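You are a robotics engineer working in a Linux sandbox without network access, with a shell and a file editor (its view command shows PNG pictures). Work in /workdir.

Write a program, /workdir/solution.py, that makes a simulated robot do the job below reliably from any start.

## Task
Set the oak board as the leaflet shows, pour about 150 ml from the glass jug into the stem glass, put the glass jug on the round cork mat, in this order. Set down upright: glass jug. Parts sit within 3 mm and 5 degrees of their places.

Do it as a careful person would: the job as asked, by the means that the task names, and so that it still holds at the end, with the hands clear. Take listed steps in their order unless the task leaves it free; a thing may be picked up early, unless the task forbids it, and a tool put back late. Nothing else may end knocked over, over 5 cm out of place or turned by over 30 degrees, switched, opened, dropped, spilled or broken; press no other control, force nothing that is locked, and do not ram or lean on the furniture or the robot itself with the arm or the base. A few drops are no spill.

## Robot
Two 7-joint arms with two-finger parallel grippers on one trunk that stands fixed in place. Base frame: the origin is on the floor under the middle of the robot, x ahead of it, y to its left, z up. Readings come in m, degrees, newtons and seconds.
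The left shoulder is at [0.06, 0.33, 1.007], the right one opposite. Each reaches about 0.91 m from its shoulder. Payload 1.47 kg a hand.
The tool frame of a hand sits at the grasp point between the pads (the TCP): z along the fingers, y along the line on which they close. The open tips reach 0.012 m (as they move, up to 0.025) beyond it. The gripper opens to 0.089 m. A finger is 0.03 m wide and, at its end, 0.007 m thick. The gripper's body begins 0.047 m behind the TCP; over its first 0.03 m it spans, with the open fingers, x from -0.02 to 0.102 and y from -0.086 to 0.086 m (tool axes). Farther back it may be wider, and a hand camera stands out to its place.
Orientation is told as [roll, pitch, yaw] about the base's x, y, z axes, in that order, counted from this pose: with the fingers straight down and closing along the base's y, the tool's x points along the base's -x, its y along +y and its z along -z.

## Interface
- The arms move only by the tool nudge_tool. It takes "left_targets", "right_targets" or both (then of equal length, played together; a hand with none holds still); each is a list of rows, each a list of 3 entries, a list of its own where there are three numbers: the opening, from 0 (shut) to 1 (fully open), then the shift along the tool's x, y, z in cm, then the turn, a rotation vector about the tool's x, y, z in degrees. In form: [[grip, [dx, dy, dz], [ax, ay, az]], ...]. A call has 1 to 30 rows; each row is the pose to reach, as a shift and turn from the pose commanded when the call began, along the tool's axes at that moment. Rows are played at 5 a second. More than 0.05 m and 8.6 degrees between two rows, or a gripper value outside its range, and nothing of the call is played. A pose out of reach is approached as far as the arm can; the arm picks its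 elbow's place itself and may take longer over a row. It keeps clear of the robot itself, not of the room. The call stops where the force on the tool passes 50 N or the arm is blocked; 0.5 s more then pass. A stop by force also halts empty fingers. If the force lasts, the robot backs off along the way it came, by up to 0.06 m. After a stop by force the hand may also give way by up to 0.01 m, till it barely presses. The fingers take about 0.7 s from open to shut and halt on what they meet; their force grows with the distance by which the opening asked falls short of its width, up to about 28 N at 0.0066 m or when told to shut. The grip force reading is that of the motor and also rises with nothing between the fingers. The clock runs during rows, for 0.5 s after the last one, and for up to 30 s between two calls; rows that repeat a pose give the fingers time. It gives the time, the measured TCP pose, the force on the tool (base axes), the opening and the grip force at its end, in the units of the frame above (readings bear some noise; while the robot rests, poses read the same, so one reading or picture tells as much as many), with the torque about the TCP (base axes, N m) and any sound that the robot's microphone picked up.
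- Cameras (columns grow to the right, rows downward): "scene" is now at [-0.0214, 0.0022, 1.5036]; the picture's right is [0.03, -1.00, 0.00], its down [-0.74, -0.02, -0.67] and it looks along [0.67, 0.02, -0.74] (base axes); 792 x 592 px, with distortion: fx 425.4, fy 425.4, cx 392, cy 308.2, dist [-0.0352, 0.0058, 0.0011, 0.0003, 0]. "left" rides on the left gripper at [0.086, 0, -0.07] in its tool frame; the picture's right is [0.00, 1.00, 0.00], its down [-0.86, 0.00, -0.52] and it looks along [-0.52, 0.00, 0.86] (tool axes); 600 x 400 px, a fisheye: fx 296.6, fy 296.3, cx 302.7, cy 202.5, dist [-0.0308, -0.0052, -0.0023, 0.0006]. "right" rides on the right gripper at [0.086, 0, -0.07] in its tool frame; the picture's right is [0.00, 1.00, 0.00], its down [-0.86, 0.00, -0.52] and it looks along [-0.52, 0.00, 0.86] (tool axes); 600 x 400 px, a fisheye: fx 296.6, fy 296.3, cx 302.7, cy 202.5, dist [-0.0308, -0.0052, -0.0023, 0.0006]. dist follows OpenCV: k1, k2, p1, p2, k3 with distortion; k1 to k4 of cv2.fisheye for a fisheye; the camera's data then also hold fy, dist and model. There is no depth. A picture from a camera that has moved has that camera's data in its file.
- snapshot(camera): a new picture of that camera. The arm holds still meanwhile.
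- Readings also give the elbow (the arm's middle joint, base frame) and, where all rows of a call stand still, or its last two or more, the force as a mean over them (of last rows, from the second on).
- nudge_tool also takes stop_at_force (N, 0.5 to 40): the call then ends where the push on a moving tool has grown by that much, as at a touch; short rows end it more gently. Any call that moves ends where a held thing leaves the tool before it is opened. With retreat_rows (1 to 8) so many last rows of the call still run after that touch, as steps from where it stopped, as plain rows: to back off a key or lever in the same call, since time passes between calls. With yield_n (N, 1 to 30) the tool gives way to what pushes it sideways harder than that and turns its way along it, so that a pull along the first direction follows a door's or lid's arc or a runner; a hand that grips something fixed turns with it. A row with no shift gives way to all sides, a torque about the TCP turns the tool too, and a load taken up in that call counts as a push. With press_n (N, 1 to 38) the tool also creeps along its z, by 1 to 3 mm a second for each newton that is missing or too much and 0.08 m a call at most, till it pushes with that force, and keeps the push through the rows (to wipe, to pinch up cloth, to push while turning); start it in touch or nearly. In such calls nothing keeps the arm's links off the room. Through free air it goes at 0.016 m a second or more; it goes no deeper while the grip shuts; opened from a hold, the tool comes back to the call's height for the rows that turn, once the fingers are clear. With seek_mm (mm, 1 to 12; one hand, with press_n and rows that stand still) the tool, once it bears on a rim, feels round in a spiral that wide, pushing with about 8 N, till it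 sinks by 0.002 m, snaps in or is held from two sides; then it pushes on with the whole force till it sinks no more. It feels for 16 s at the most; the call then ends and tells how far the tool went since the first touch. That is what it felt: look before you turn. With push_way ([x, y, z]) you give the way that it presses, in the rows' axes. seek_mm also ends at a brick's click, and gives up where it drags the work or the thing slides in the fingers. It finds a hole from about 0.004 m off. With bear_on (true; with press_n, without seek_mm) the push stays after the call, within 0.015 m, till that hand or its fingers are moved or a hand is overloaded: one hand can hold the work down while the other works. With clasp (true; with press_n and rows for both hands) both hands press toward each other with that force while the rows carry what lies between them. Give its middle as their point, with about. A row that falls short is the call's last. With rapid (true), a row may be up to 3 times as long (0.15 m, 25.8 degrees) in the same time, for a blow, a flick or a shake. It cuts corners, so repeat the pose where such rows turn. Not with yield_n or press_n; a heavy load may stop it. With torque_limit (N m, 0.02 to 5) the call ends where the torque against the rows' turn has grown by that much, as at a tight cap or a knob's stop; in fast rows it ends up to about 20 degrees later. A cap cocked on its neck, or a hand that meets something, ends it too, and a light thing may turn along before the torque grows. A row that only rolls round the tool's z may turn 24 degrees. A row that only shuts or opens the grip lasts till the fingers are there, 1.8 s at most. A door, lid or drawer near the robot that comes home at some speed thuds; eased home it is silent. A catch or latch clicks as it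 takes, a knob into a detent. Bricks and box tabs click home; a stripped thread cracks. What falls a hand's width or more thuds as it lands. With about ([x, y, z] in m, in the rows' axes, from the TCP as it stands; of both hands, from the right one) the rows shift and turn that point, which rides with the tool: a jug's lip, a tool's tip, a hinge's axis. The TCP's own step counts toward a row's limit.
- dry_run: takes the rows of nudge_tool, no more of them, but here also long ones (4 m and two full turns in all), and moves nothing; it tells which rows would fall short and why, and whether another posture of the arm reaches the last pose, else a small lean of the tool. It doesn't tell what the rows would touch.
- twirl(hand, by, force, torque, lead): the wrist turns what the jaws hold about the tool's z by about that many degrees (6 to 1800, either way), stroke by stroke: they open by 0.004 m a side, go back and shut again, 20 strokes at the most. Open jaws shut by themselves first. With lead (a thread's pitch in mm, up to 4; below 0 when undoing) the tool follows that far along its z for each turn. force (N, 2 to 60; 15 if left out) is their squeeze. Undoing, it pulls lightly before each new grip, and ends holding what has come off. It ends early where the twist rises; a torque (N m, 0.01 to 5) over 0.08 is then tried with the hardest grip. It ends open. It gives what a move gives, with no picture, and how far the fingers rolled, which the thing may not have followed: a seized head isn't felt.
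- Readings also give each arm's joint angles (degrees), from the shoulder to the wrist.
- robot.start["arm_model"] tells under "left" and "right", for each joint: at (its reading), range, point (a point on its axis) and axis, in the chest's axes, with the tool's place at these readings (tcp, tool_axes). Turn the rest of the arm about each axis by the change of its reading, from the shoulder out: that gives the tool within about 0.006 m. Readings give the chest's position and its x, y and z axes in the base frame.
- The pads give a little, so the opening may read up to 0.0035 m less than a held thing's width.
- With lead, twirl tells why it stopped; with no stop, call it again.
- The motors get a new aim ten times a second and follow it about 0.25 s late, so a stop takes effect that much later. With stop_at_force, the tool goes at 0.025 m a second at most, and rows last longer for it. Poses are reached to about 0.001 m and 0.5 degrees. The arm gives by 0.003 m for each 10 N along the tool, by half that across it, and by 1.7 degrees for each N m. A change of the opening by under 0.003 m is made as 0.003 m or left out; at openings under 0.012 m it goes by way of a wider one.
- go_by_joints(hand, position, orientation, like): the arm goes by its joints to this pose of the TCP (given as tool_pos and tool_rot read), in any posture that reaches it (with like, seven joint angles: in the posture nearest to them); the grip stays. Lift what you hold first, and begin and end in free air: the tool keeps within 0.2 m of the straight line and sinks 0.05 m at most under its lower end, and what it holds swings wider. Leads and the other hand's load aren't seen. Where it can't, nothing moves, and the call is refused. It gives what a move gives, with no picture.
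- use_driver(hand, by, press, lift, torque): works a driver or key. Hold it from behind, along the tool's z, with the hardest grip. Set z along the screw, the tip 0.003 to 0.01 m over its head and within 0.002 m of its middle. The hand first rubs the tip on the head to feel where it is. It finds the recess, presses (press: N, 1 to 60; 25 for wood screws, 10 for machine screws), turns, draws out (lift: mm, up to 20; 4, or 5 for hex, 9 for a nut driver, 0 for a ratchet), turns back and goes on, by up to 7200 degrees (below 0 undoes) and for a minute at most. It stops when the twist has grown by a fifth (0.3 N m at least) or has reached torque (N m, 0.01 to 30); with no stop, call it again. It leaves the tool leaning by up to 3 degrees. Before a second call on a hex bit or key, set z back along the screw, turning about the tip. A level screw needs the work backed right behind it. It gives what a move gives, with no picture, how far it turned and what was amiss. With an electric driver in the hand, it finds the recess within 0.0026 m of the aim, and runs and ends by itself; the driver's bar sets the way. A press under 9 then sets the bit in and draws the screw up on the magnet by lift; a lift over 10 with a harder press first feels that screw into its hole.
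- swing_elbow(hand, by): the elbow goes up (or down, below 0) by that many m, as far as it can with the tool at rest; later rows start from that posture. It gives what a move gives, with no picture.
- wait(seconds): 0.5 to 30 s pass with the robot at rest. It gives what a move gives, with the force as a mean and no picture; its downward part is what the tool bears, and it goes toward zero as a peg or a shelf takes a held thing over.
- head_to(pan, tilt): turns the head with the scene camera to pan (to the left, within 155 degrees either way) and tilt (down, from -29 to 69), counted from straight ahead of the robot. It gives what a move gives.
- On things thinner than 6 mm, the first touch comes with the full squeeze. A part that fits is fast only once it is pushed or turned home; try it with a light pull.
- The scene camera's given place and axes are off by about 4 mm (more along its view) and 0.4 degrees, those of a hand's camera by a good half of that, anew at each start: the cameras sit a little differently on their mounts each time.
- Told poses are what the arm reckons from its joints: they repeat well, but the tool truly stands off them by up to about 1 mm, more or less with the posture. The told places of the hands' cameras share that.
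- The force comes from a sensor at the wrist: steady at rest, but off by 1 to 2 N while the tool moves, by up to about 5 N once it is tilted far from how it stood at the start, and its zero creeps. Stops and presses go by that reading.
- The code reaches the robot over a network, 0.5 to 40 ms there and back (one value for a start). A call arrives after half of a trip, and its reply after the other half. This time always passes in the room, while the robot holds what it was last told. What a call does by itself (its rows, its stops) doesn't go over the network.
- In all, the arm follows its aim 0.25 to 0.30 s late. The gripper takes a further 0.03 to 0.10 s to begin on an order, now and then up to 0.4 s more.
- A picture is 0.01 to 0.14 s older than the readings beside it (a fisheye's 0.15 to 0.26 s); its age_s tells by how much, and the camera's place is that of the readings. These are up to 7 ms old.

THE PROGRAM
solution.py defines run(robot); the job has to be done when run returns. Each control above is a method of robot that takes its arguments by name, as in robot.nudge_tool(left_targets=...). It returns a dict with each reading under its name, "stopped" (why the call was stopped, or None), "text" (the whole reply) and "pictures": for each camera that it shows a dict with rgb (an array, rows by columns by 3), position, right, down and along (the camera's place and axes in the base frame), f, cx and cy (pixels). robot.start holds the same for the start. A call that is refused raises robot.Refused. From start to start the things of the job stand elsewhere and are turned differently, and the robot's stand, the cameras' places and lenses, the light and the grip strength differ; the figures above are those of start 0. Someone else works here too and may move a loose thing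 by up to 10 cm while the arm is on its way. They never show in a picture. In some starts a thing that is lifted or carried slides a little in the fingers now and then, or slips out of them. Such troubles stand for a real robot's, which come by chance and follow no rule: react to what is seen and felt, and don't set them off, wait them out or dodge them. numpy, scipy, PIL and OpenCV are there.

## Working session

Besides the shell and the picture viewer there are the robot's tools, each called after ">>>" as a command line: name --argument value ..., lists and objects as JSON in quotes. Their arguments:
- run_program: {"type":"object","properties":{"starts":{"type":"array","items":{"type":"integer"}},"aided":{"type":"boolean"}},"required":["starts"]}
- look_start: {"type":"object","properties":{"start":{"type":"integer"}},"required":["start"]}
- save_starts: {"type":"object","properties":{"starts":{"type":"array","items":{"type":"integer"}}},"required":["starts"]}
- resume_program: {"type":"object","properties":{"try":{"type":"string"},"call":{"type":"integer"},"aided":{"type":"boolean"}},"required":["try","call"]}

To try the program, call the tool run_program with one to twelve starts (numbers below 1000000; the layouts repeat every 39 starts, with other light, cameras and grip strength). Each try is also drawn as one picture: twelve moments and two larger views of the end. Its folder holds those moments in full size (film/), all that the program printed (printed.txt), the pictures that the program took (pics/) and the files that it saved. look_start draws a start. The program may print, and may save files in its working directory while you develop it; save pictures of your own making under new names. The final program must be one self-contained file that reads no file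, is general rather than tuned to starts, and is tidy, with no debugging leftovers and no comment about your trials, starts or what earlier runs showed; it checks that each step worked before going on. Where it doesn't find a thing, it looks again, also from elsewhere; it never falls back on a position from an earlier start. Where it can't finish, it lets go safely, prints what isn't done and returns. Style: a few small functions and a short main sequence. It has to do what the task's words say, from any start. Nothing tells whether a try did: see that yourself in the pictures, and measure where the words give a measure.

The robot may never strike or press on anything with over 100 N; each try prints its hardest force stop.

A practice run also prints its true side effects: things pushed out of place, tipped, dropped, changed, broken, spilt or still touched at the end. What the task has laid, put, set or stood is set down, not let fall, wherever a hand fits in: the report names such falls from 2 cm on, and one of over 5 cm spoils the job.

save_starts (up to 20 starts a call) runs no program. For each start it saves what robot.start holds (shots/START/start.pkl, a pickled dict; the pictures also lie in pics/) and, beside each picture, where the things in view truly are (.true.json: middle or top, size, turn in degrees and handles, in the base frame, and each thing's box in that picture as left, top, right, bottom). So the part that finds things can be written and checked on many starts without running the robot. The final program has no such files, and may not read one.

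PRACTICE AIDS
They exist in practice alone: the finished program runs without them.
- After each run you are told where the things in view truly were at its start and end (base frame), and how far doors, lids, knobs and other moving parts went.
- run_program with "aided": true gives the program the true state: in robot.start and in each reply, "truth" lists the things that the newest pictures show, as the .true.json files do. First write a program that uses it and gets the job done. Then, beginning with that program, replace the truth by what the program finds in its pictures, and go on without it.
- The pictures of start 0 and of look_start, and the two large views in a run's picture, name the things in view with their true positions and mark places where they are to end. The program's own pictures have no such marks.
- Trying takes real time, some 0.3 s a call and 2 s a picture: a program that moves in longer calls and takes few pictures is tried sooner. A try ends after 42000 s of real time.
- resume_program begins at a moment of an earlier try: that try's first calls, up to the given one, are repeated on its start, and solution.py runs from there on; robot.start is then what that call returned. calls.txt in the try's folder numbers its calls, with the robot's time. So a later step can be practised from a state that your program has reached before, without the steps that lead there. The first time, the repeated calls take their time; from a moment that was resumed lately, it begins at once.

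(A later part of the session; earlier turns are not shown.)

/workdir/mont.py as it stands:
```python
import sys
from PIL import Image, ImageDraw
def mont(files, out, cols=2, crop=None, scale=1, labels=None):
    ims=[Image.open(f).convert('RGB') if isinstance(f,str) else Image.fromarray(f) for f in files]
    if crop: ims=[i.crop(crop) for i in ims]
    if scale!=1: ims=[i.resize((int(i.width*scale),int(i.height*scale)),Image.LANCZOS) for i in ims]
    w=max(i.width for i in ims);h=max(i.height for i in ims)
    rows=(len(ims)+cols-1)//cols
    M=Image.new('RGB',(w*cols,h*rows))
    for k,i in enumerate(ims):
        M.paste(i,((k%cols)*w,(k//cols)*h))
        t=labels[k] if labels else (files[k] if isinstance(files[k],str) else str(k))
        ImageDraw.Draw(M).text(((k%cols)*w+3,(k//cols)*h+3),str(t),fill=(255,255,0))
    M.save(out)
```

```bash
cd /workdir && cat src/50_plan.py j382.py
```

```text
# ---------------------------------------------------------------- choosing grips and ways

SPINS = turn("z", np.arange(0, 360, 15))
BACK, RISE, LIFT = shift(z=-0.06), shift(z=0.07), shift(z=0.12)
EASY = 4  # the cost below which a plan is good enough
Plan = namedtuple("Plan", "cost arm width placed grasp posture")


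def way_in(grasps):
    """From above, along the fingers to the grasps, then straight up. Setting down goes the other way."""
    return np.concatenate([[RISE @ grasps @ BACK], steps([RISE @ grasps @ BACK, grasps @ BACK, grasps, LIFT @ grasps], 0.031)])


def way_over(start, end):
    """The corners of a way over the top of all that stands on the board."""
    start, end = np.broadcast_arrays(start, end)
    return [start, *(shift(z=TABLE + 0.31 - low[..., 2, 3]) @ low for low in (start, end)), end]


def appraise(table, arm, thing, width, paths, posture=None):
    """What each path costs (infinite if the arm can't follow it freely), and the posture to begin it in."""
    floor, uprights = table.floor(), table.uprights(thing)
    hand = np.vstack([hand_balls(width)[np.r_[:9, 17:26]], hand_balls(width + SLACK)])
    hand[:, 3] += 0.005 * (hand[:, 3] > 0.02)
    cost, starts, live = np.zeros(paths.shape[1]), np.zeros((paths.shape[1], 7)), np.arange(paths.shape[1])
    for step in np.argsort(paths[:, 0, 2, 3]):
        balls = carry_balls(paths[step, live], hand)
        gap = np.where(clearance(floor, balls, 0.002) > 0.001, clearance(uprights, balls), 0)
        cost[live] = np.maximum(cost[live], (0.03 if step in (0, len(paths) - 1) else 0.012) / np.maximum(gap, 1e-6))
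        live = live[gap > 0.003]
    out = np.full(len(cost), np.inf)
    if len(live):
        if posture is None:
            q, reached = arm.chain.postures(paths[0, live], 3)
            posture = q[np.arange(len(q)), np.argmin(np.where(reached, arm.chain.strain(q), np.inf), 1)]
        starts[live] = posture
        trail, good = arm.chain.follow(starts[live], paths[:, live])
        good &= arm.gap(trail[::2], floor + uprights, hand[-3:]).min(0) > 0.02
        out[live] = np.where(good, cost[live] + arm.chain.strain(trail).max(0), np.inf)
    return out + arm.dice.uniform(0, 0.7 * table.setbacks, len(out)), starts  # after setbacks, other ways get their turn


def carrying(table, thing, arm, width, grasps, placed, tools):
    """What it costs to carry a thing upright to paths of tool poses (steps by grasps by choices) and along them,
    from where it is placed, or else from where the hand is."""
    first = arm.tool[None, None, None] if placed is None else way_in(placed @ grasps[:, None])
    paths = np.concatenate([first + 0 * tools[0], steps(way_over(first[-1], tools[0]), 0.03, 8), tools])
    cost, _ = appraise(table, arm, thing, width, paths.reshape(len(paths), -1, 4, 4), arm.q if placed is None else None)
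    return cost.reshape(len(grasps), -1)


def stand_off(thing, width, grasps):
    """How far over the floor of its hole a thing has to be let go, since the fingers don't fit in."""
    balls = carry_balls(grasps, hand_balls(width))
    return np.clip(HOLE_DEPTH + 0.002 - (balls[..., 2] - balls[..., 3]).min(-1), 0.002, thing.drop)


def setting_down(table, thing, goals, arm, width, grasps, placed=None):
    """For each grasp and goal: what it costs to set the thing down so, and the posture to begin that in."""
    drops = stand_off(thing, width, grasps)[:, None]
    tools = shift(z=drops) @ goals @ grasps[:, None]
    across = 2 * np.maximum(0, 0.2 + arm.outward * tools[..., 1, 2])  # the other hand needs room to watch
    if thing.level:
        return across + carrying(table, thing, arm, width, grasps, placed, way_in(tools)[::-1]), None
    tools = tools.reshape(-1, 4, 4)
    _, first, back = np.unique(np.round(tools * 2000).astype(int), axis=0, return_index=True, return_inverse=True)
    cost, starts = appraise(table, arm, thing, width, way_in(tools[first])[::-1])
    back = back.reshape(len(grasps), -1)
    return across + cost[back] + 150 * drops, starts[back]


def pour_poses(glass, headings, tilts):
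    """The jug at these tilts, with its lip over the glass."""
    back, up = np.interp(tilts, (0, 30), (0.06, 0.008)), np.interp(tilts, (30, 45, 60, 85), (0.065, 0.042, 0.029, 0.018))
    tipped = shift(-back, 0, glass.height + up) @ turn("y", tilts) @ shift(-0.045, 0, -Jug.height)
    return pose(place=glass.pose[:3, 3]) @ turn("z", headings) @ tipped[:, None]


def pouring(table, arm, width, grasps, placed=None):
    """For each grasp and heading of the spout: what it costs to pour so and go on to the cork mat, and the heading."""
    jug, headings = table.jug, np.arange(0, 360, 15)
    jugs = pour_poses(table.glass, headings, np.arange(0, 90, 6))
    gap = clearance(table.uprights(jug, table.glass), carry_balls(jugs, jug.balls())).min(0)
    free, steady = gap > 0.008, (np.abs(grasps[:, 1, 1]) < 0.4) & (grasps[:, 2, 2] > -0.55)  # else it swings between the pads
    cost = np.full((len(grasps), free.sum()), np.inf)
    if free.any() and steady.any():
        last = setting_down(table, jug, table.cork.seat(jug) @ SPINS, arm, width, grasps[steady], placed)[0].min(1, keepdims=True)
        tools = jugs[:, None, free] @ grasps[steady, None]
        cost[steady] = carrying(table, jug, arm, width, grasps[steady], placed, tools) + 0.012 / gap[free] + 0.3 * last
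    return cost, headings[free]


def grasps_of(thing, placed, hold):
    """The grips from all sides, one of them the top side, without those where the hand meets the thing itself."""
    top = turn("z", np.degrees(np.arctan2(*-placed[2, 1::-1])) * (tilt_of(placed) > 5))
    grasps = (top @ SPINS[:, None] @ hold.tools).reshape(-1, 4, 4)
    free = clearance(thing.body, carry_balls(grasps, hand_balls(hold.width))) > -0.001
    for back in (0, 0.015, 0.03):
        free &= clearance(thing.body, carry_balls(grasps @ shift(z=-back), hand_balls(hold.width + SLACK))) > 0.002
    return grasps[free]


def plan_pick(table, thing, lying, afterwards, makeshifts=()):
    """The best way to take the thing from where it is lying; afterwards tells what the rest then costs."""
    best = Plan(np.inf, *[None] * 5)
    near = table.nearest(lying[:3, 3])
    for arm, hold in product((near, table.other(near)), (*thing.holds, *makeshifts)):
        for placed in lying @ thing.ends:
            grasps = grasps_of(thing, placed, hold)
            cost, starts = appraise(table, arm, thing, hold.width, way_in(placed @ grasps))
            cost += 1.5 * (hold is not thing.holds[0])
            able = np.flatnonzero(cost < best.cost)
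            if len(able):
                cost[able] += afterwards(arm, hold.width, grasps[able], placed)[0].min(1)
                i = np.argmin(cost)
                best = min(best, Plan(cost[i], arm, hold.width, placed, grasps[i], starts[i]), key=lambda plan: plan.cost)
        if best.cost < EASY:
            break
    return best


def plan_guiding(table, thing, sides, goal):
    """How to take a standing thing at its top from one of those sides and move it to the goal,
    or part of the way; and the steps of that."""
    grasps, near = (turn("z", sides)[:, None] @ thing.top.tools).reshape(-1, 4, 4), table.nearest(thing.pose[:3, 3])
    whole = np.array([thing.pose, *steps([thing.pose, goal], angle=5)])
    for part, arm in product((1, 2, 4), (near, table.other(near))):
        way = whole[:1 + max(1, len(whole) // part)]
        tools = way[:, None] @ grasps
        paths = np.concatenate([way_in(tools[0])[:-4], tools, way_in(tools[-1])[-5::-1]])
        cost, starts = appraise(table, arm, thing, thing.top.width, paths)
        i = np.argmin(cost)
        if np.isfinite(cost[i]):
            return Plan(cost[i], arm, thing.top.width, thing.pose, grasps[i], starts[i]), inv(thing.pose) @ way
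    raise Trouble(f"no way to the top of the {thing.name}")
from lib import *
from pc import P
j=Jar('chia jar');ims=[];lab=[]
def view(n):
    p=json.load(open(P[n][:-3]+'json'));p['rgb']=cv2.imread(P[n])[:,:,::-1];return View(p)
for n in map(int,sys.argv[2:]):
    v=view(n);T=v.pose@inv(LENS)
    G=[pose(place=T[:3,3])@shift(z=-d)@pose(T[:3,1]*np.radians(a)) for d in np.arange(.05,.11,.006) for a in (-8,0,8)]
    Q,sh=j.best_fit([v],G);c=carry(inv(T),carry(Q,np.array([(0,0,.0845),(0,0,0)])))*1000
    print(n,'tool z %.3f tilt %.0f'%(T[2,3],180-tilt_of(T)),'top',c[0].round(),'foot',c[1].round(),'foot z %.3f tilt %.0f share %.2f'%(Q[2,3],tilt_of(Q),sh))
    ims.append(overlay(v,[(j.shape,Q)],2,150));lab.append(str(n))
mont(ims,'v/a.png',5,labels=lab)
```

```bash
cd /workdir && ls runs | tail -30 | tr '\n' ' '; ls runs/048_start382; head -c 1500 runs/048_start382/calls.txt; echo; wc runs/048_start382/calls.txt; cat runs/048_start382/printed.txt; cat pc.py
```

```text
046_start298 046_start301 046_start303 046_start306 046_start307 046_start310 047_start312 047_start313 047_start314 047_start315 047_start317 047_start319 047_start322 047_start328 047_start333 047_start334 047_start344 047_start350 048_start355 048_start357 048_start359 048_start360 048_start363 048_start366 048_start368 048_start369 048_start377 048_start380 048_start382 048_start386 calls.txt
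film
film.png
pics
printed.txt
solution.py
1 1.4 s head_to
2 3.0 s go_by_joints
3 4.0 s wait
4 5.6 s go_by_joints
5 6.7 s wait
6 6.7 s snapshot
7 9.1 s go_by_joints
8 10.2 s wait
9 10.2 s snapshot
10 12.9 s go_by_joints
11 14.0 s wait
12 14.0 s snapshot
13 16.9 s go_by_joints
14 18.0 s wait
15 18.0 s snapshot
16 19.5 s go_by_joints
17 20.5 s wait
18 22.1 s go_by_joints
19 23.2 s wait
20 23.2 s snapshot
21 25.8 s go_by_joints
22 26.8 s wait
23 26.9 s snapshot
24 29.8 s go_by_joints
25 31.2 s go_by_joints
26 32.3 s wait
27 32.3 s snapshot
28 64.1 s go_by_joints
29 65.1 s wait
30 68.0 s go_by_joints
31 69.0 s wait
32 69.0 s snapshot
33 73.5 s go_by_joints
34 74.6 s wait
35 74.6 s snapshot
36 77.2 s go_by_joints
37 78.2 s wait
38 78.3 s snapshot
39 80.5 s go_by_joints
40 81.6 s wait
41 83.6 s go_by_joints
42 84.7 s wait
43 84.7 s snapshot
44 87.2 s go_by_joints
45 88.3 s wait
46 88.3 s snapshot
47 91.6 s go_by_joints
48 92.7 s go_by_joints
49 93.7 s wait
50 93.8 s snapshot
51 98.8 s go_by_joints
52 102.3 s go_by_joints
53 103.4 s wait
54 105.0 s nudge_tool
55 108.7 s nudge_tool
56 109.8 s wait
57 109.8 s snapshot
58 113.4 s nudge_tool
59 114.8 s nudge_tool
60 115.8 s wait
61 116.9 s wait
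62 117.9 s wait
63 119.7 s nudge_tool
64 122.4 s nudge_tool
65 127.1 s go_by_joints
66 129.6 s go_by_joints
67 130.6 s wait
68 132.0 s nudge_tool
69 133.0 s wait
70 133.1 s snapshot
71 135.4 s nudge_tool
72 136.5 s wait
73 136.5 s snapshot
74 138.9 s nudge_tool
75 140.0 s wait
76 140.0 s snapshot
77 141.3 s nudge_tool
78 142.3 s wait
79 1
 479 1916 9748 runs/048_start382/calls.txt
Trouble: the right hand fell 3 mm and 0 degrees short (stopped in row 3 (right hand): the force on the tool changed by as much as was asked; the commanded pose now lies on the row's line, as far along as the tool got)
Trouble: the right hand fell 3 mm and 0 degrees short (stopped in row 5 (right hand): the force on the tool changed by as much as was asked; the commanded pose now lies on the row's line, as far along as the tool got)
Trouble: the chia jar slipped out of the hand
Trouble: no way to take the chia jar
Trouble: no way to take the chia jar
Trouble: no way to take the chia jar
Trouble: no way to take the chia jar
Trouble: no way to take the chia jar
Trouble: no way to take the chia jar
Trouble: no way to take the chia jar
Not done: set the chia jar, set the goji dish, set the strawberry, set the scoop, set the glass, set the red straw, set the green straw, pour 150 ml, put the jug on the cork mat, see that the straws still stand
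"""pc.py RUN call... : the pictures taken at these calls (runs without a log)"""
import sys,glob
from mont import mont
d=glob.glob(f'/workdir/runs/{sys.argv[1]}')[0]
P=dict(zip([int(l.split()[0]) for l in open(d+'/calls.txt') if 'snapshot' in l],sorted([f for f in glob.glob(d+'/pics/*.png') if '/000_' not in f],key=lambda f:int(f.split('/')[-1].split('_')[0]))))
if __name__=='__main__':
    n=[int(a) for a in sys.argv[2:]];mont([P[k] for k in n],'/workdir/v/a.png',3,scale=.85,labels=['%d %s'%(k,P[k].split('/')[-1]) for k in n])
```

```bash
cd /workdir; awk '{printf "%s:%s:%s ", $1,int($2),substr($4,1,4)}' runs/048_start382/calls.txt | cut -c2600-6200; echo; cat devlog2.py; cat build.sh
```

```text
ait 214:364:snap 215:366:nudg 216:367:wait 217:367:snap 218:370:nudg 219:371:wait 220:371:snap 221:372:nudg 222:373:wait 223:374:nudg 224:375:wait 225:376:nudg 226:377:wait 227:378:nudg 228:379:wait 229:381:nudg 230:382:wait 231:383:nudg 232:384:wait 233:386:nudg 234:387:wait 235:388:nudg 236:389:wait 237:391:nudg 238:392:wait 239:393:nudg 240:394:wait 241:397:nudg 242:398:wait 243:399:nudg 244:400:wait 245:402:nudg 246:403:wait 247:404:nudg 248:405:wait 249:406:nudg 250:407:wait 251:408:nudg 252:409:wait 253:412:nudg 254:413:wait 255:414:nudg 256:415:wait 257:417:nudg 258:418:wait 259:420:nudg 260:421:wait 261:423:nudg 262:424:wait 263:425:nudg 264:426:wait 265:428:nudg 266:429:wait 267:430:nudg 268:431:wait 269:432:nudg 270:434:wait 271:434:nudg 272:436:wait 273:438:nudg 274:439:wait 275:440:nudg 276:441:wait 277:443:nudg 278:444:wait 279:445:nudg 280:446:wait 281:448:nudg 282:449:wait 283:450:nudg 284:451:wait 285:453:nudg 286:454:wait 287:457:nudg 288:460:go_b 289:461:wait 290:462:nudg 291:463:wait 292:463:snap 293:466:nudg 294:467:wait 295:467:snap 296:469:nudg 297:470:wait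 298:470:snap 299:471:nudg 300:474:nudg 301:476:go_b 302:477:wait 303:478:nudg 304:479:wait 305:479:snap 306:482:nudg 307:483:wait 308:483:snap 309:485:nudg 310:486:wait 311:486:snap 312:487:nudg 313:488:wait 314:489:nudg 315:490:wait 316:492:nudg 317:493:wait 318:494:nudg 319:495:wait 320:497:nudg 321:498:wait 322:499:nudg 323:500:wait 324:502:nudg 325:503:wait 326:504:nudg 327:505:wait 328:507:nudg 329:508:wait 330:509:nudg 331:510:wait 332:512:nudg 333:513:wait 334:514:nudg 335:515:wait 336:517:nudg 337:519:wait 338:519:nudg 339:521:wait 340:523:nudg 341:524:wait 342:525:nudg 343:526:wait 344:528:nudg 345:529:wait 346:530:nudg 347:531:wait 348:533:nudg 349:534:wait 350:535:nudg 351:536:wait 352:538:nudg 353:539:wait 354:540:nudg 355:541:wait 356:543:nudg 357:544:wait 358:545:nudg 359:546:wait 360:548:nudg 361:549:wait 362:550:nudg 363:551:wait 364:553:nudg 365:555:wait 366:555:nudg 367:557:wait 368:559:nudg 369:560:wait 370:561:nudg 371:562:wait 372:564:nudg 373:565:wait 374:566:nudg 375:567:wait 376:569:nudg 377:570:wait 378:573:nudg 379:575:go_b 380:576:wait 381:577:nudg 382:578:wait 383:578:snap 384:581:nudg 385:582:wait 386:582:snap 387:584:nudg 388:587:nudg 389:590:go_b 390:591:wait 391:591:nudg 392:593:nudg 393:595:nudg 394:597:go_b 395:598:wait 396:598:snap 397:601:go_b 398:603:go_b 399:604:wait 400:604:snap 401:606:go_b 402:608:go_b 403:609:wait 404:609:snap 405:612:go_b 406:613:wait 407:613:snap 408:618:go_b 409:619:wait 410:619:snap 411:623:go_b 412:624:wait 413:624:snap 414:625:go_b 415:626:wait 416:627:snap 417:656:nudg 418:659:go_b 419:660:wait 420:660:snap 421:663:go_b 422:664:wait 423:664:snap 424:666:go_b 425:667:go_b 426:668:wait 427:668:snap 428:699:nudg 429:703:go_b 430:704:wait 431:704:snap 432:708:go_b 433:709:wait 434:709:snap 435:712:go_b 436:713:wait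 437:713:snap 438:742:nudg 439:746:go_b 440:747:wait 441:747:snap 442:750:go_b 443:751:wait 444:751:snap 445:754:go_b 446:755:wait 447:755:snap 448:786:nudg 449:789:go_b 450:790:wait 451:790:snap 452:794:go_b 453:795:wait 454:795:snap 455:798:go_b 456:799:wait 457:799:snap 458:832:nudg 459:836:go_b 460:837:wait 461:837:snap 462:840:go_b 463:841:wait 464:841:snap 465:844:go_b 466:845:wait 467:845:snap 468:877:nudg 469:881:go_b 470:882:wait 471:882:snap 472:886:go_b 473:887:wait 474:887:snap 475:889:go_b 476:890:wait 477:890:snap 478:922:go_b 479:923:wait 



# ---- dev logging tail
import pickle as _pk, time as _tm, traceback as _tb
np.set_printoptions(precision=2,suppress=True,linewidth=200)
_LOG=dict(views=[],fits=[]);_ST=dict(n=0,t=0)
_T0=_tm.time()
def log(*a):
    with open('log.txt','a') as f: _print('[%d %.0f]'%(_ST['n'],_ST['t']),*a,file=f)
class _Proxy:
    def __init__(s,r): s._r=r;s.start=r.start;s.Refused=r.Refused
    def __getattr__(s,n):
        f=getattr(s._r,n)
        def g(**k):
            _ST['n']+=1
            if _tm.time()-_T0>11000: raise RuntimeError('real time is up')
            try: r=f(**k)
            except s.Refused as e: _ST['n']-=1;log('REFUSED',n,e);raise
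            _ST['k']=_ST.get('k',-1)+(n=='snapshot')
            _ST['t']=r.get('time',_ST['t']);_ST['last']=r
            if 'truth' in r and n=='snapshot': _ST['truth']=r['truth'];_moved(r)
            if n!='snapshot':
                rest=[l for l in r['text'].split('\n') if l.split(':')[0] not in r]
                if r.get('stopped') or 'sound' in r['text'] or 'reach' in r['text']: log(' ',n,{a:b for a,b in k.items() if 'targets' not in a and n=='nudge_tool'},r.get('stopped'),'|',' '.join(rest)[:150],r.get('sound',''))
            return r
        return g
_vi=View.__init__
def _vinit(s,p): _vi(s,p);s.n=_ST['n'];s.k=_ST.get('k',-1);s.truth=_ST.get('truth');_LOG['views'].append(None);s.slot=len(_LOG['views'])-1;_LIVE.add(s)
import weakref as _wr
_LIVE=_wr.WeakSet()
def _vdel(s):
    if s.slot is not None: _LOG['views'][s.slot]=(s.n,s.k,s.pose,np.packbits(s.free>.5),s.truth)
View.__del__=_vdel
View.__init__=_vinit
def keep(name,views,shape,P):
    _LOG['fits'].append((_ST['n'],name,P,[(v.n,v.pose,np.float32(trace(v,shape,inv(v.pose)@P)[1:3])) for v in views]))
def tilt(P): return np.degrees(np.arccos(np.clip(P[2,2],-1,1)))
_KEY={'glass':'stem glass','goji dish':'goji','board':'oak','left mat':'grey','right mat':'grey','red straw':'red paper','green straw':'green paper'}
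def terr(t,P):
    x=[x for x in _ST.get('truth',[]) if _KEY.get(t.name,t.name.split()[0]) in x['name']];m=t.middle(P)
    if not x: return 'at %s tilt %.1f'%(np.round(m*1000,1),tilt(P))
    x=min(x,key=lambda x:norm(m-x.get('centre',x.get('top'))))
    return 'err %s tilt %.1f/%.0f'%(np.round(1000*(m-x.get('centre',x.get('top'))),1),tilt(P),x.get('tilt',0))
def _wrap(name):
    f=getattr(Table,name)
    def g(s,thing,views,*a,**k):
        t0=_tm.process_time();ok=f(s,thing,views,*a,**k)
        if thing.pose is None: log(name,thing.name,'NOT FOUND');return ok
        keep(thing.name,views,thing.shape,thing.pose)
        log(name,thing.name,bool(ok),'score %.2f share %.2f'%(thing.score(views,thing.pose),Thing.fit(thing,views,thing.pose,(1.2,))[1]),terr(thing,thing.pose),'%.1fs'%(_tm.process_time()-t0));return ok
    setattr(Table,name,g)
_wrap('find');_wrap('follow')
_WAS={}
def _moved(r):
    for x in r['truth']:
        if 'grey' in x['name'] or 'top' in x: continue
        c=np.array(x.get('centre',x.get('top')));w=_WAS.get(x['name']);_WAS[x['name']]=c,_ST['n']
        if w and norm(c-w[0])>.003 and _ST.get('busy','?') not in x['name']: log('MOVED',x['name'],1000*(c-w[0]),'since',w[1],'tilt',x.get('tilt'))
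_pp=plan_pick
def plan_pick(table,thing,*a):
    t0=_tm.process_time();p=_pp(table,thing,*a)
    if p.arm and a[0] is thing.pose: log('plan',thing.name,'cost %.2f'%p.cost,p.arm.side,p.width,'pitch %.0f'%np.degrees(np.arcsin(np.clip(-p.grasp[2,2],-1,1))),'camup %.1f'%p.grasp[2,0],'z %.3f'%p.grasp[2,3],np.round(np.degrees(p.posture)),'%.1fs'%(_tm.process_time()-t0))
    return p
def _after(cls,name,fn,pre=lambda *a,**k:None):
    f=getattr(cls,name)
    def g(*a,**k):
        b=pre(*a,**k);r=f(*a,**k)
        try: fn(r,b,*a,**k)
        except Exception as e: log('LOGERR',name,repr(e))
        return r
    setattr(cls,name,g)
_al=align
def align(*a,**k):
    r=_al(*a,**k);_ST['share']=r[1];return r
def _d(T): return '%s %s'%(np.round(1000*T[:3,3],1),np.round(np.degrees(rotvec_of(T)),1))
_lr=Table.look_round
def _lr2(*a,**k): _ST['views']=v=_lr(*a,**k);return v
Table.look_round=_lr2
def _held(a):
    x=[x for x in _ST.get('truth',[]) if _KEY.get(a.held.name,a.held.name.split()[0]) in x['name']]
    return (1000*carry(inv(a.tool),np.array([x[0]['centre']]))[0],x[0]['tilt']) if x else (np.full(3,np.nan),np.nan)
_bf=Thing.best_fit
def _bf2(t,V,*a): r=_bf(t,V,*a);_ST['bf']=V,*r;return r
Thing.best_fit=_bf2
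def _wa(r,B,w,slack=0):
    a=w.arm;V,P,sh=_ST['bf'];keep('watch '+a.held.name,V,a.held.shape,P);c,_=_held(a);_LOG.setdefault('watch',[]).append((_ST['n'],a.held.name,a.tool,B,P,[(v.n,v.pose,np.packbits(v.free>.5),v.hole) for v in V],slack,c-_ST['c0']))
    d=carry(inv(a.tool),V[1].pose[None,:3,3])[0]
    log('watch','ADOPT' if r and slack else '' if w.shown else 'UNSEEN',np.round(1000*(P-B)[:3,3],1),'%.1fdeg'%np.degrees(norm((P-B)[:3,2])),'sh %.2f'%sh,terr(a.held,P),*(['SLID',np.round(c-_ST['c0'])] if norm(c-_ST['c0'])>2.5 else []),'side %.1f %.2f'%(abs(unit(d)[1]),norm(d)) if slack else '')
_after(Watch,'has_slid',_wa,lambda w,*a:w.arm.tool@w.arm.hold)
_dip=dip
def dip(a,w,m):
    H=a.hold;r=_dip(a,w,m);log('DIP',r,np.round(1000*(a.foot()-m),1),'slide %.1f'%(1000*(inv(H)@a.hold)[2,3]));return r
def _an(r,b,t,views,base):
    if base: keep(base.name,views[-1:],base.shape,r@base.pose);log('anchor',len(views),_d(inv(base.pose)@r@base.pose),'%.2f'%_ST['share'])
_after(Table,'anchor',_an)
_after(Table,'offset',lambda r,b,t,v,base,lo,sp:lo<1 and (norm((inv(base.pose)@r[0]@base.pose)[:3,3])>.0012 or not r[1]) and log('offset',_d(inv(base.pose)@r[0]@base.pose),'%.2f'%_ST['share']))
def _dc(v):
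    w=View.__new__(View);w.__dict__.update(v.__dict__);w.slot=None;return w
copy=_dc
_SQ=[]
def _sq(r,b,a):
    if 'close_on' in (sys._getframe(2).f_code.co_name,sys._getframe(3).f_code.co_name):
        _SQ.append(a.squeeze)
        if len(_SQ)==3: log('squeeze asked %.1f got %.1f F'%(1000*a.opening,1000*a.width),*_SQ);_SQ.clear()
_after(Arm,'wait',_sq)
import sys
_pt=plan_guiding
def plan_guiding(t,s,a,g): r=_pt(t,s,a,g);log('GUIDE %.1f'%apart(s.pose,g)[1],'cost %.1f'%r[0].cost,r[0].arm.side);return r
_ps=persist
def persist(t,step):
    r=_ps(t,step)
    nm=getattr(step,'func',step).__name__+' '+' '.join(x.name for x in getattr(step,'args',())[1:2])
    log('STEP',nm,r)
    return r
_eh=enter_hole
def enter_hole(*a):
    r=_eh(*a);log('ENTER',r);return r
def _se(r,b,f,t):
    if sys._getframe(2).f_code.co_name!='put': return
    apart(f.seat(t),t.pose)[0]<.03 and log('SEATS' if r else 'not seated',t.name,*([_d(inv(f.seat(t))@t.pose),terr(t,f.seat(t))] if apart(f.seat(t),t.pose)[0]<.03 else []))
    if r: _ST['busy']='?'
_after(Flat,'seats',_se)
def _co(r,b,a,t,w,g): _ST['busy']=_KEY.get(t.name,t.name.split()[0]);_ST['c0']=_held(a)[0];log('closed %.1f F %.1f'%(1000*a.width,a.squeeze))
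_after(Arm,'close_on',_co)
_after(Arm,'steer',lambda r,b,a,foot,*_,**k:sys._getframe(2).f_code.co_name!='dip' and log('steer off',np.round(1000*((a.tool@a.hold)[:3,3]-foot),1),_ST['last'].get(a.side+'_mean force')))
_after(Glass,'filling',lambda r,b,g,v:log('filling %.0f'%r,[x['tilt'] for x in _ST.get('truth',[]) if 'jug' in x['name']],'%.1f'%_ST['t'],_ST['last'].get('left_force')))
_print=print
def print(*a): log('PRINT',*a);_print(*a)
_run=run
def run(robot):
    try: _run(_Proxy(robot))
    except Exception as e: log(_tb.format_exc());_print('CRASH',repr(e))
    finally:
        for v in list(_LIVE): _vdel(v)
        _pk.dump(_LOG,open('log.pkl','wb'))
#!/bin/sh
# build.sh [dev tails...]
cd /workdir; cat src/*.py "$@" > solution.py; python3 solution.py && wc -l solution.py
```

```bash
cd /workdir && cat fake.py t.py td.py; cat src/30_arm.py | sed -n 1,101p
```

```text
"""kinematic stand-in for the robot: catches code errors and tests the planner (perception is stubbed with the truth)"""
import pickle,json,sys,os,time
def truth_of(s):
    T={}
    for c in ('scene','left','right'):
        for x in json.load(open(f'/workdir/shots/{s}/pics/000_{c}.true.json'))['things']: T[x['name']]=x
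    return T
class Fake:
    class Refused(Exception): pass
    def __init__(s,n):
        s.start=pickle.load(open(f'/workdir/shots/{n}/start.pkl','rb'));s.t=0;s.pics=0
        s.ch={k:Chain(s.start,k) for k in ('left','right')};s.q={k:np.radians(s.start[k+'_joint angles']) for k in s.ch};s.w={k:.089 for k in s.ch};s.bw={k:0 for k in s.ch}
    def reply(s):
        r=dict(time=s.t,stopped=None,text='',pictures=s.start['pictures'])
        for k,c in s.ch.items():
            T=c.forward(s.q[k])[0]
            r.update({k+'_tool_pos':T[:3,3],k+'_tool_rot':Rotation.from_matrix((T@turn('y',180))[:3,:3]).as_euler('xyz',degrees=True),k+'_joint angles':np.degrees(s.q[k]),k+'_width':s.w[k],k+'_force':[0,0,0],k+'_finger_force':5*(s.w[k]<=s.bw[k]),k+'_mean force':[0,0,0]})
        return r
    def wait(s,seconds): s.t+=seconds;return s.reply()
    def head_to(s,**k): return s.reply()
    def snapshot(s,camera): s.pics+=1;return s.reply()
    def go_by_joints(s,hand,position,orientation,like): s.t+=1+np.abs(np.radians(like)-s.q[hand]).max();s.q[hand]=np.radians(like);return s.reply()
    def nudge_tool(s,left_targets=None,right_targets=None,**o):
        k,rows=('left',left_targets) if left_targets else ('right',right_targets);c=s.ch[k];T=c.forward(s.q[k])[0];last=T
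        assert len(rows)<=30
        for g,d,a in rows:
            G=T@pose(np.radians(a),np.array(d)/100);far,wide=apart(last,G);assert far<=.05 and wide<=8.6 and 0<=g<=1;last=G
            s.q[k]=c.solve(s.q[k],G,4)[0];s.w[k]=max(g*.089,s.bw[k])
        s.t+=.5+.2*len(rows);return s.reply()
def true_pose(t,T,n):
    key={'glass':'stem glass','board':'oak','red straw':'red paper','green straw':'green paper'}.get(t.name,t.name.split()[0])
    b=T['oak board']['centre']
    if t.name=='leaflet': return shift(b[0]+.115,b[1]-.03,.74)@turn('z',-90)
    if t.name=='left mat': g=T['stem glass'];return shift(*g['centre'][:2],.74)@turn('z',g['yaw'])@shift(-.06,-.06)
    if t.name=='right mat': g=T['wooden seed scoop'];return shift(*g['centre'][:2],.74)@turn('z',g['yaw'])@shift(-.028,-.09)
    x=[x for k,x in T.items() if key in k][0]
    if 'top' in x: return shift(*x['top'][:2],.74)
    if t.name=='jug': return shift(*x['centre'][:2],.748)@turn('z',x['yaw']-90)@shift(.018)
    if x['tilt']<3: return shift(*x['centre'][:2],x['foot_top_z'][0])@turn('z',x['yaw'])
    if t.name=='scoop': return shift(*x['centre'])@turn('z',x['yaw']-180)@turn('y',95)@turn('z',-90)@shift(z=-.046)
    return shift(*x['centre'])@turn('z',x['yaw']+SIGN)@turn('y',x['tilt'])@shift(z=-t.height/2)
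SIGN=-90
def stub(n):
    T=truth_of(n);G=globals()
    G['align']=lambda sights,place,spread,spans=0:(np.zeros(len(spread)),0.9)
    Thing.search=Strawberry.search=lambda t,v,sp,h=0:(true_pose(t,T,n) if t.pose is None else t.pose,0.9)
    for c in (Thing,Straw,Jar,Jug,Scoop,Strawberry): c.fit=lambda t,v,g,spans=0,loose=1:(g,0.9);c.score=lambda t,v,p:np.full(p.shape[:-2],0.9);c.study=lambda t,v:None
    def flip(t,v): t.pose=max(t.pose@t.ends,key=lambda p:p[2,2])
    Straw.study=flip
    co=Arm.close_on
    def close_on(a,t,w,g): a.robot.bw[a.side]=w-.0005;co(a,t,w,g)
    Arm.close_on=close_on
    gr=Arm.grip
    def grip(a,o):
        if o>a.robot.bw[a.side]+.008: a.robot.bw[a.side]=0
        gr(a,o)
    Arm.grip=grip
    class V:
        def __init__(s,p): s.pose=np.eye(4);s.free=np.zeros(1)
        def shows(s,p): return np.ones(1)
        def hide(s,b): pass
    G['View']=V;G['likeness']=lambda sh,v,p,c=None:np.zeros(p.shape[:-2])
    G['trace']=lambda *a:[np.zeros((99,3))]*4;Glass.filling=lambda g,v,n=[0]:n.append(0) or 12*len(n)
"""t.py [starts]: the whole job on the fake robot"""
import os;os.environ['OMP_NUM_THREADS']='1';os.environ['OPENBLAS_NUM_THREADS']='1'
import glob,sys
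for _f in sorted(glob.glob('/workdir/src/*.py')): exec(compile(open(_f).read(),_f,'exec'))
exec(open('fake.py').read())
def one(n):
    import io,contextlib,traceback
    G=globals();stub(n);r=Fake(n);t0=time.time();out=io.StringIO();tk=take;pp=plan_pick;N=[0]
    def take2(table,thing,p):
        print('%s%s:%s%.1f%s'%(thing.name[:3],'(%d)'%N[0] if N[0]>1 else '',p.arm.side[0],p.cost,'' if p.width==thing.holds[0].width else '*'),end=' ');N[0]=0;return tk(table,thing,p)
    def pp2(*a): N[0]+=1;return pp(*a)
    G['take']=take2;G['plan_pick']=pp2;G['tip']=lambda *a:True
    G['persist']=lambda table,step:any(step() for _ in range(8))
    if os.environ.get('ONLY'):
        pt=put
        def put2(table,thing,base):
            if any(k in thing.name for k in os.environ['ONLY'].split(',')): return pt(table,thing,base)
            thing.pose=base.seat(thing);return True
        G['put']=put2
        if 'jug' not in os.environ['ONLY']: G['pour']=lambda t:True
    with contextlib.redirect_stdout(out):
        try: run(r)
        except Trouble as e: print('TROUBLE',e,[f.name for f in traceback.extract_tb(e.__traceback__)][4:])
        except Exception as e: print('CRASH',repr(e)[:100],[(f.name,f.lineno) for f in traceback.extract_tb(e.__traceback__)][-3:])
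    return '%d [%.0fs %dp cpu %.0f] '%(n,r.t,r.pics,time.time()-t0)+out.getvalue().strip().replace('Done.','')
if __name__=='__main__':
    from multiprocessing import Pool
    for l in Pool(2,maxtasksperchild=1).imap(one,[int(a) for a in sys.argv[1:]] or range(39)): print(l,flush=True)
"""td.py start: the dev build (solution.py with devlog) on the fake robot: catches wrapper errors"""
import os,sys;os.environ['OMP_NUM_THREADS']='1'
src=open('/workdir/solution.py').read();i=src.index('# ---- dev');exec(compile(src[:i],'solution','exec'))
exec(open('/workdir/fake.py').read());n=int(sys.argv[1]);stub(n)
trace=lambda *a:[np.zeros((99,3)),np.zeros((99,2)),np.zeros((99,2)),np.zeros((99,3))]
exec(compile(src[i:],'tail','exec'))
os.chdir('/tmp');open('log.txt','w');r=Fake(n);rp=r.reply;TT=list(truth_of(n).values());r.reply=(lambda:dict(rp(),truth=TT)) if len(sys.argv)>2 else rp
_Proxy.bw=r.bw;run(r);os.system("grep 'LOGERR\\|Trouble\\|Error\\|File' log.txt|cut -c1-150|uniq -f2|head -20;grep -c STEP.*True log.txt")


# ---------------------------------------------------------------- the arms

FULL_OPENING, SLACK, ROOM = 0.089, 0.012, 0.025  # slack: by how much the fingers open beyond a thing; room: kept on the way
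LENS = shift(0.086, 0, -0.07) @ turn("y", -31.13) @ turn("z", 90)
EASY_JOINTS = np.radians([[-70, 110], [-60, 95], [-50, 50], [25, 160], [-130, 130], [-80, 165], [0, 0]])
TRUNK = [Solid(shift(-0.1, 0, 1.1), (0.09, 0.5)), Solid(shift(-0.04, 0, 1.5), (0.1, 0.08)),
         Solid(shift(0.06, 0.33, 0.9), (0.085, 0.18)), Solid(shift(0.06, -0.33, 0.9), (0.085, 0.18))]


def tip_reach(opening):
    """How far the fingertips stand beyond the TCP; they swing on links 55 mm long."""
    return np.sqrt(0.055 ** 2 - (opening / 2 - 0.009) ** 2) - 0.03


def hand_balls(opening):
    """Balls that fill the fingers, their links, the body, the camera and the flange, in the tool frame."""
    y, z = opening / 2, tip_reach(opening)
    half = [(x, y + r, z - back, r) for back, r in ((0.003, 0.0035), (0.014, 0.0055), (0.025, 0.006), (0.036, 0.006))
            for x in (r - 0.016, 0, 0.016 - r)]
    half += [(0, y + 0.016, z - 0.052, 0.017), (0, 0.8 * y + 0.037, z - 0.072, 0.017), (0, y / 2 + 0.045, -0.08, 0.016),
             (0, 0.028, -0.069, 0.026), (0, 0.025, -0.1, 0.032)]
    middle = [(0, 0, -0.069, 0.026), (0.09, 0, -0.086, 0.026), (0.055, 0, -0.105, 0.016), (-0.04, 0, -0.098, 0.028),
              (0, 0, -0.14, 0.05), (0, 0, -0.2, 0.05), (0, 0, -0.25, 0.055)]
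    return np.vstack([half, np.multiply(half, (1, -1, 1, 1)), middle])


class Chain:
    """Kinematics of one arm, for stacks of joint angles (radians)."""

    def __init__(self, start, side):
        model = start["arm_model"][side]
        self.chest = pose(Rotation.from_matrix(np.transpose(start["chest axes"])).as_rotvec(), start["chest position"])
        self.zero, self.limits = np.radians(model["at"]), np.radians(model["range"])
        self.points, self.axes = np.array(model["point"]), unit(np.array(model["axis"]))
        self.tool = pose(Rotation.from_matrix(np.transpose(model["tool_axes"])).as_rotvec(), model["tcp"])
        self.samples = np.random.default_rng(0).uniform(*EASY_JOINTS.T, (40000, 7))
        self.index = cKDTree(self.key(self.forward(self.samples)[0]))

    @staticmethod
    def key(tools):
        return np.concatenate([tools[..., :3, 3] - 0.25 * tools[..., :3, 2], 0.2 * tools[..., :3, 2]], -1)

    def forward(self, q):
        """The tool's pose, and each joint's point and axis."""
        rot, origin = np.broadcast_to(self.chest[:3, :3], q.shape[:-1] + (3, 3)), self.chest[:3, 3]
        points, axes = [], []
        for j, (point, axis) in enumerate(zip(self.points, self.axes)):
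            points.append(rot @ point + origin)
            axes.append(rot @ axis)
            angle, cross = (q[..., j] - self.zero[j])[..., None, None], np.cross(np.eye(3), axis)
            rot = rot @ (np.eye(3) + np.sin(angle) * cross + (1 - np.cos(angle)) * (cross @ cross))
            origin = points[-1] - rot @ point
        frame = pose(place=origin)
        frame[..., :3, :3] = rot
        return frame @ self.tool, np.stack(points, -2), np.stack(axes, -2)

    def solve(self, q, goals, rounds=2):
        """The least change of q that reaches the goals, as the controller picks it, and whether it does."""
        for left in range(rounds, -1, -1):
            tools, points, axes = self.forward(q)
            miss = np.concatenate([goals[..., :3, 3] - tools[..., :3, 3], 0.3 * rotvec_of(goals @ inv(tools))], -1)
            if not left:
                return q, norm(miss, axis=-1) < 0.001
            rows = np.concatenate([np.cross(axes, tools[..., None, :3, 3] - points), 0.3 * axes], -1)
            step = (rows @ np.linalg.solve(np.swapaxes(rows, -1, -2) @ rows + 2e-5 * np.eye(6), miss[..., None]))[..., 0]
            q = q + step / np.maximum(1, np.abs(step).max(-1, keepdims=True) / 0.5)

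    def postures(self, goals, count=10):
        """Several postures for each goal, and which of them reach it."""
        q = self.samples[self.index.query(self.key(goals), count)[1]]
        tools, _, axes = self.forward(q)
        goals = goals[..., None, :, :]
        q[..., 6] = np.sum(rotvec_of(goals @ inv(tools)) * axes[..., 6, :], -1)
        q, reached = self.solve(q, goals, 7)
        return (q + np.pi) % (2 * np.pi) - np.pi, reached

    def follow(self, q, path):
        """The postures along a path of tool poses, and whether all of it is reached without a lurch."""
        trail, good = [q], True
        for goal in path:
            q, reached = self.solve(q, goal)
            good = good & reached & (np.abs(q - trail[-1]).max(-1) < 0.35)
            trail.append(q)
        return np.array(trail), good

    def strain(self, q):
        """How awkward a posture is: near a joint's end, stretched, or with the elbow swung far over."""
        room = np.degrees(np.minimum(q - self.limits[:, 0], self.limits[:, 1] - q).min(-1))
        room = np.minimum(room, np.degrees(q[..., 3]) - 24)
        return np.where(room < 4, np.inf, (np.maximum(0, 25 - room) / 18) ** 2 + 0.2 * q[..., 2] ** 2 + 0.05 * q[..., 4] ** 2)

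    def balls(self, q):
        """Balls that fill the upper arm (the first two), the forearm and the wrist."""
        _, points, axes = self.forward(q)
        shoulder, elbow, wrist = points[..., 1, :], points[..., 3, :], points[..., 5, :]
        bend = wrist + axes[..., 4, :] * 0.7 * np.sum((elbow - wrist) * axes[..., 4, :], -1, keepdims=True)
        centres = [(shoulder + points[..., 2, :]) / 2, elbow, bend, (2 * bend + wrist) / 3, (bend + 2 * wrist) / 3, wrist]
        radii = np.broadcast_to([[0.09], [0.095], [0.07], [0.06], [0.075], [0.075]], q.shape[:-1] + (6, 1))
        return np.concatenate([np.stack(centres, -2), radii], -1)
```

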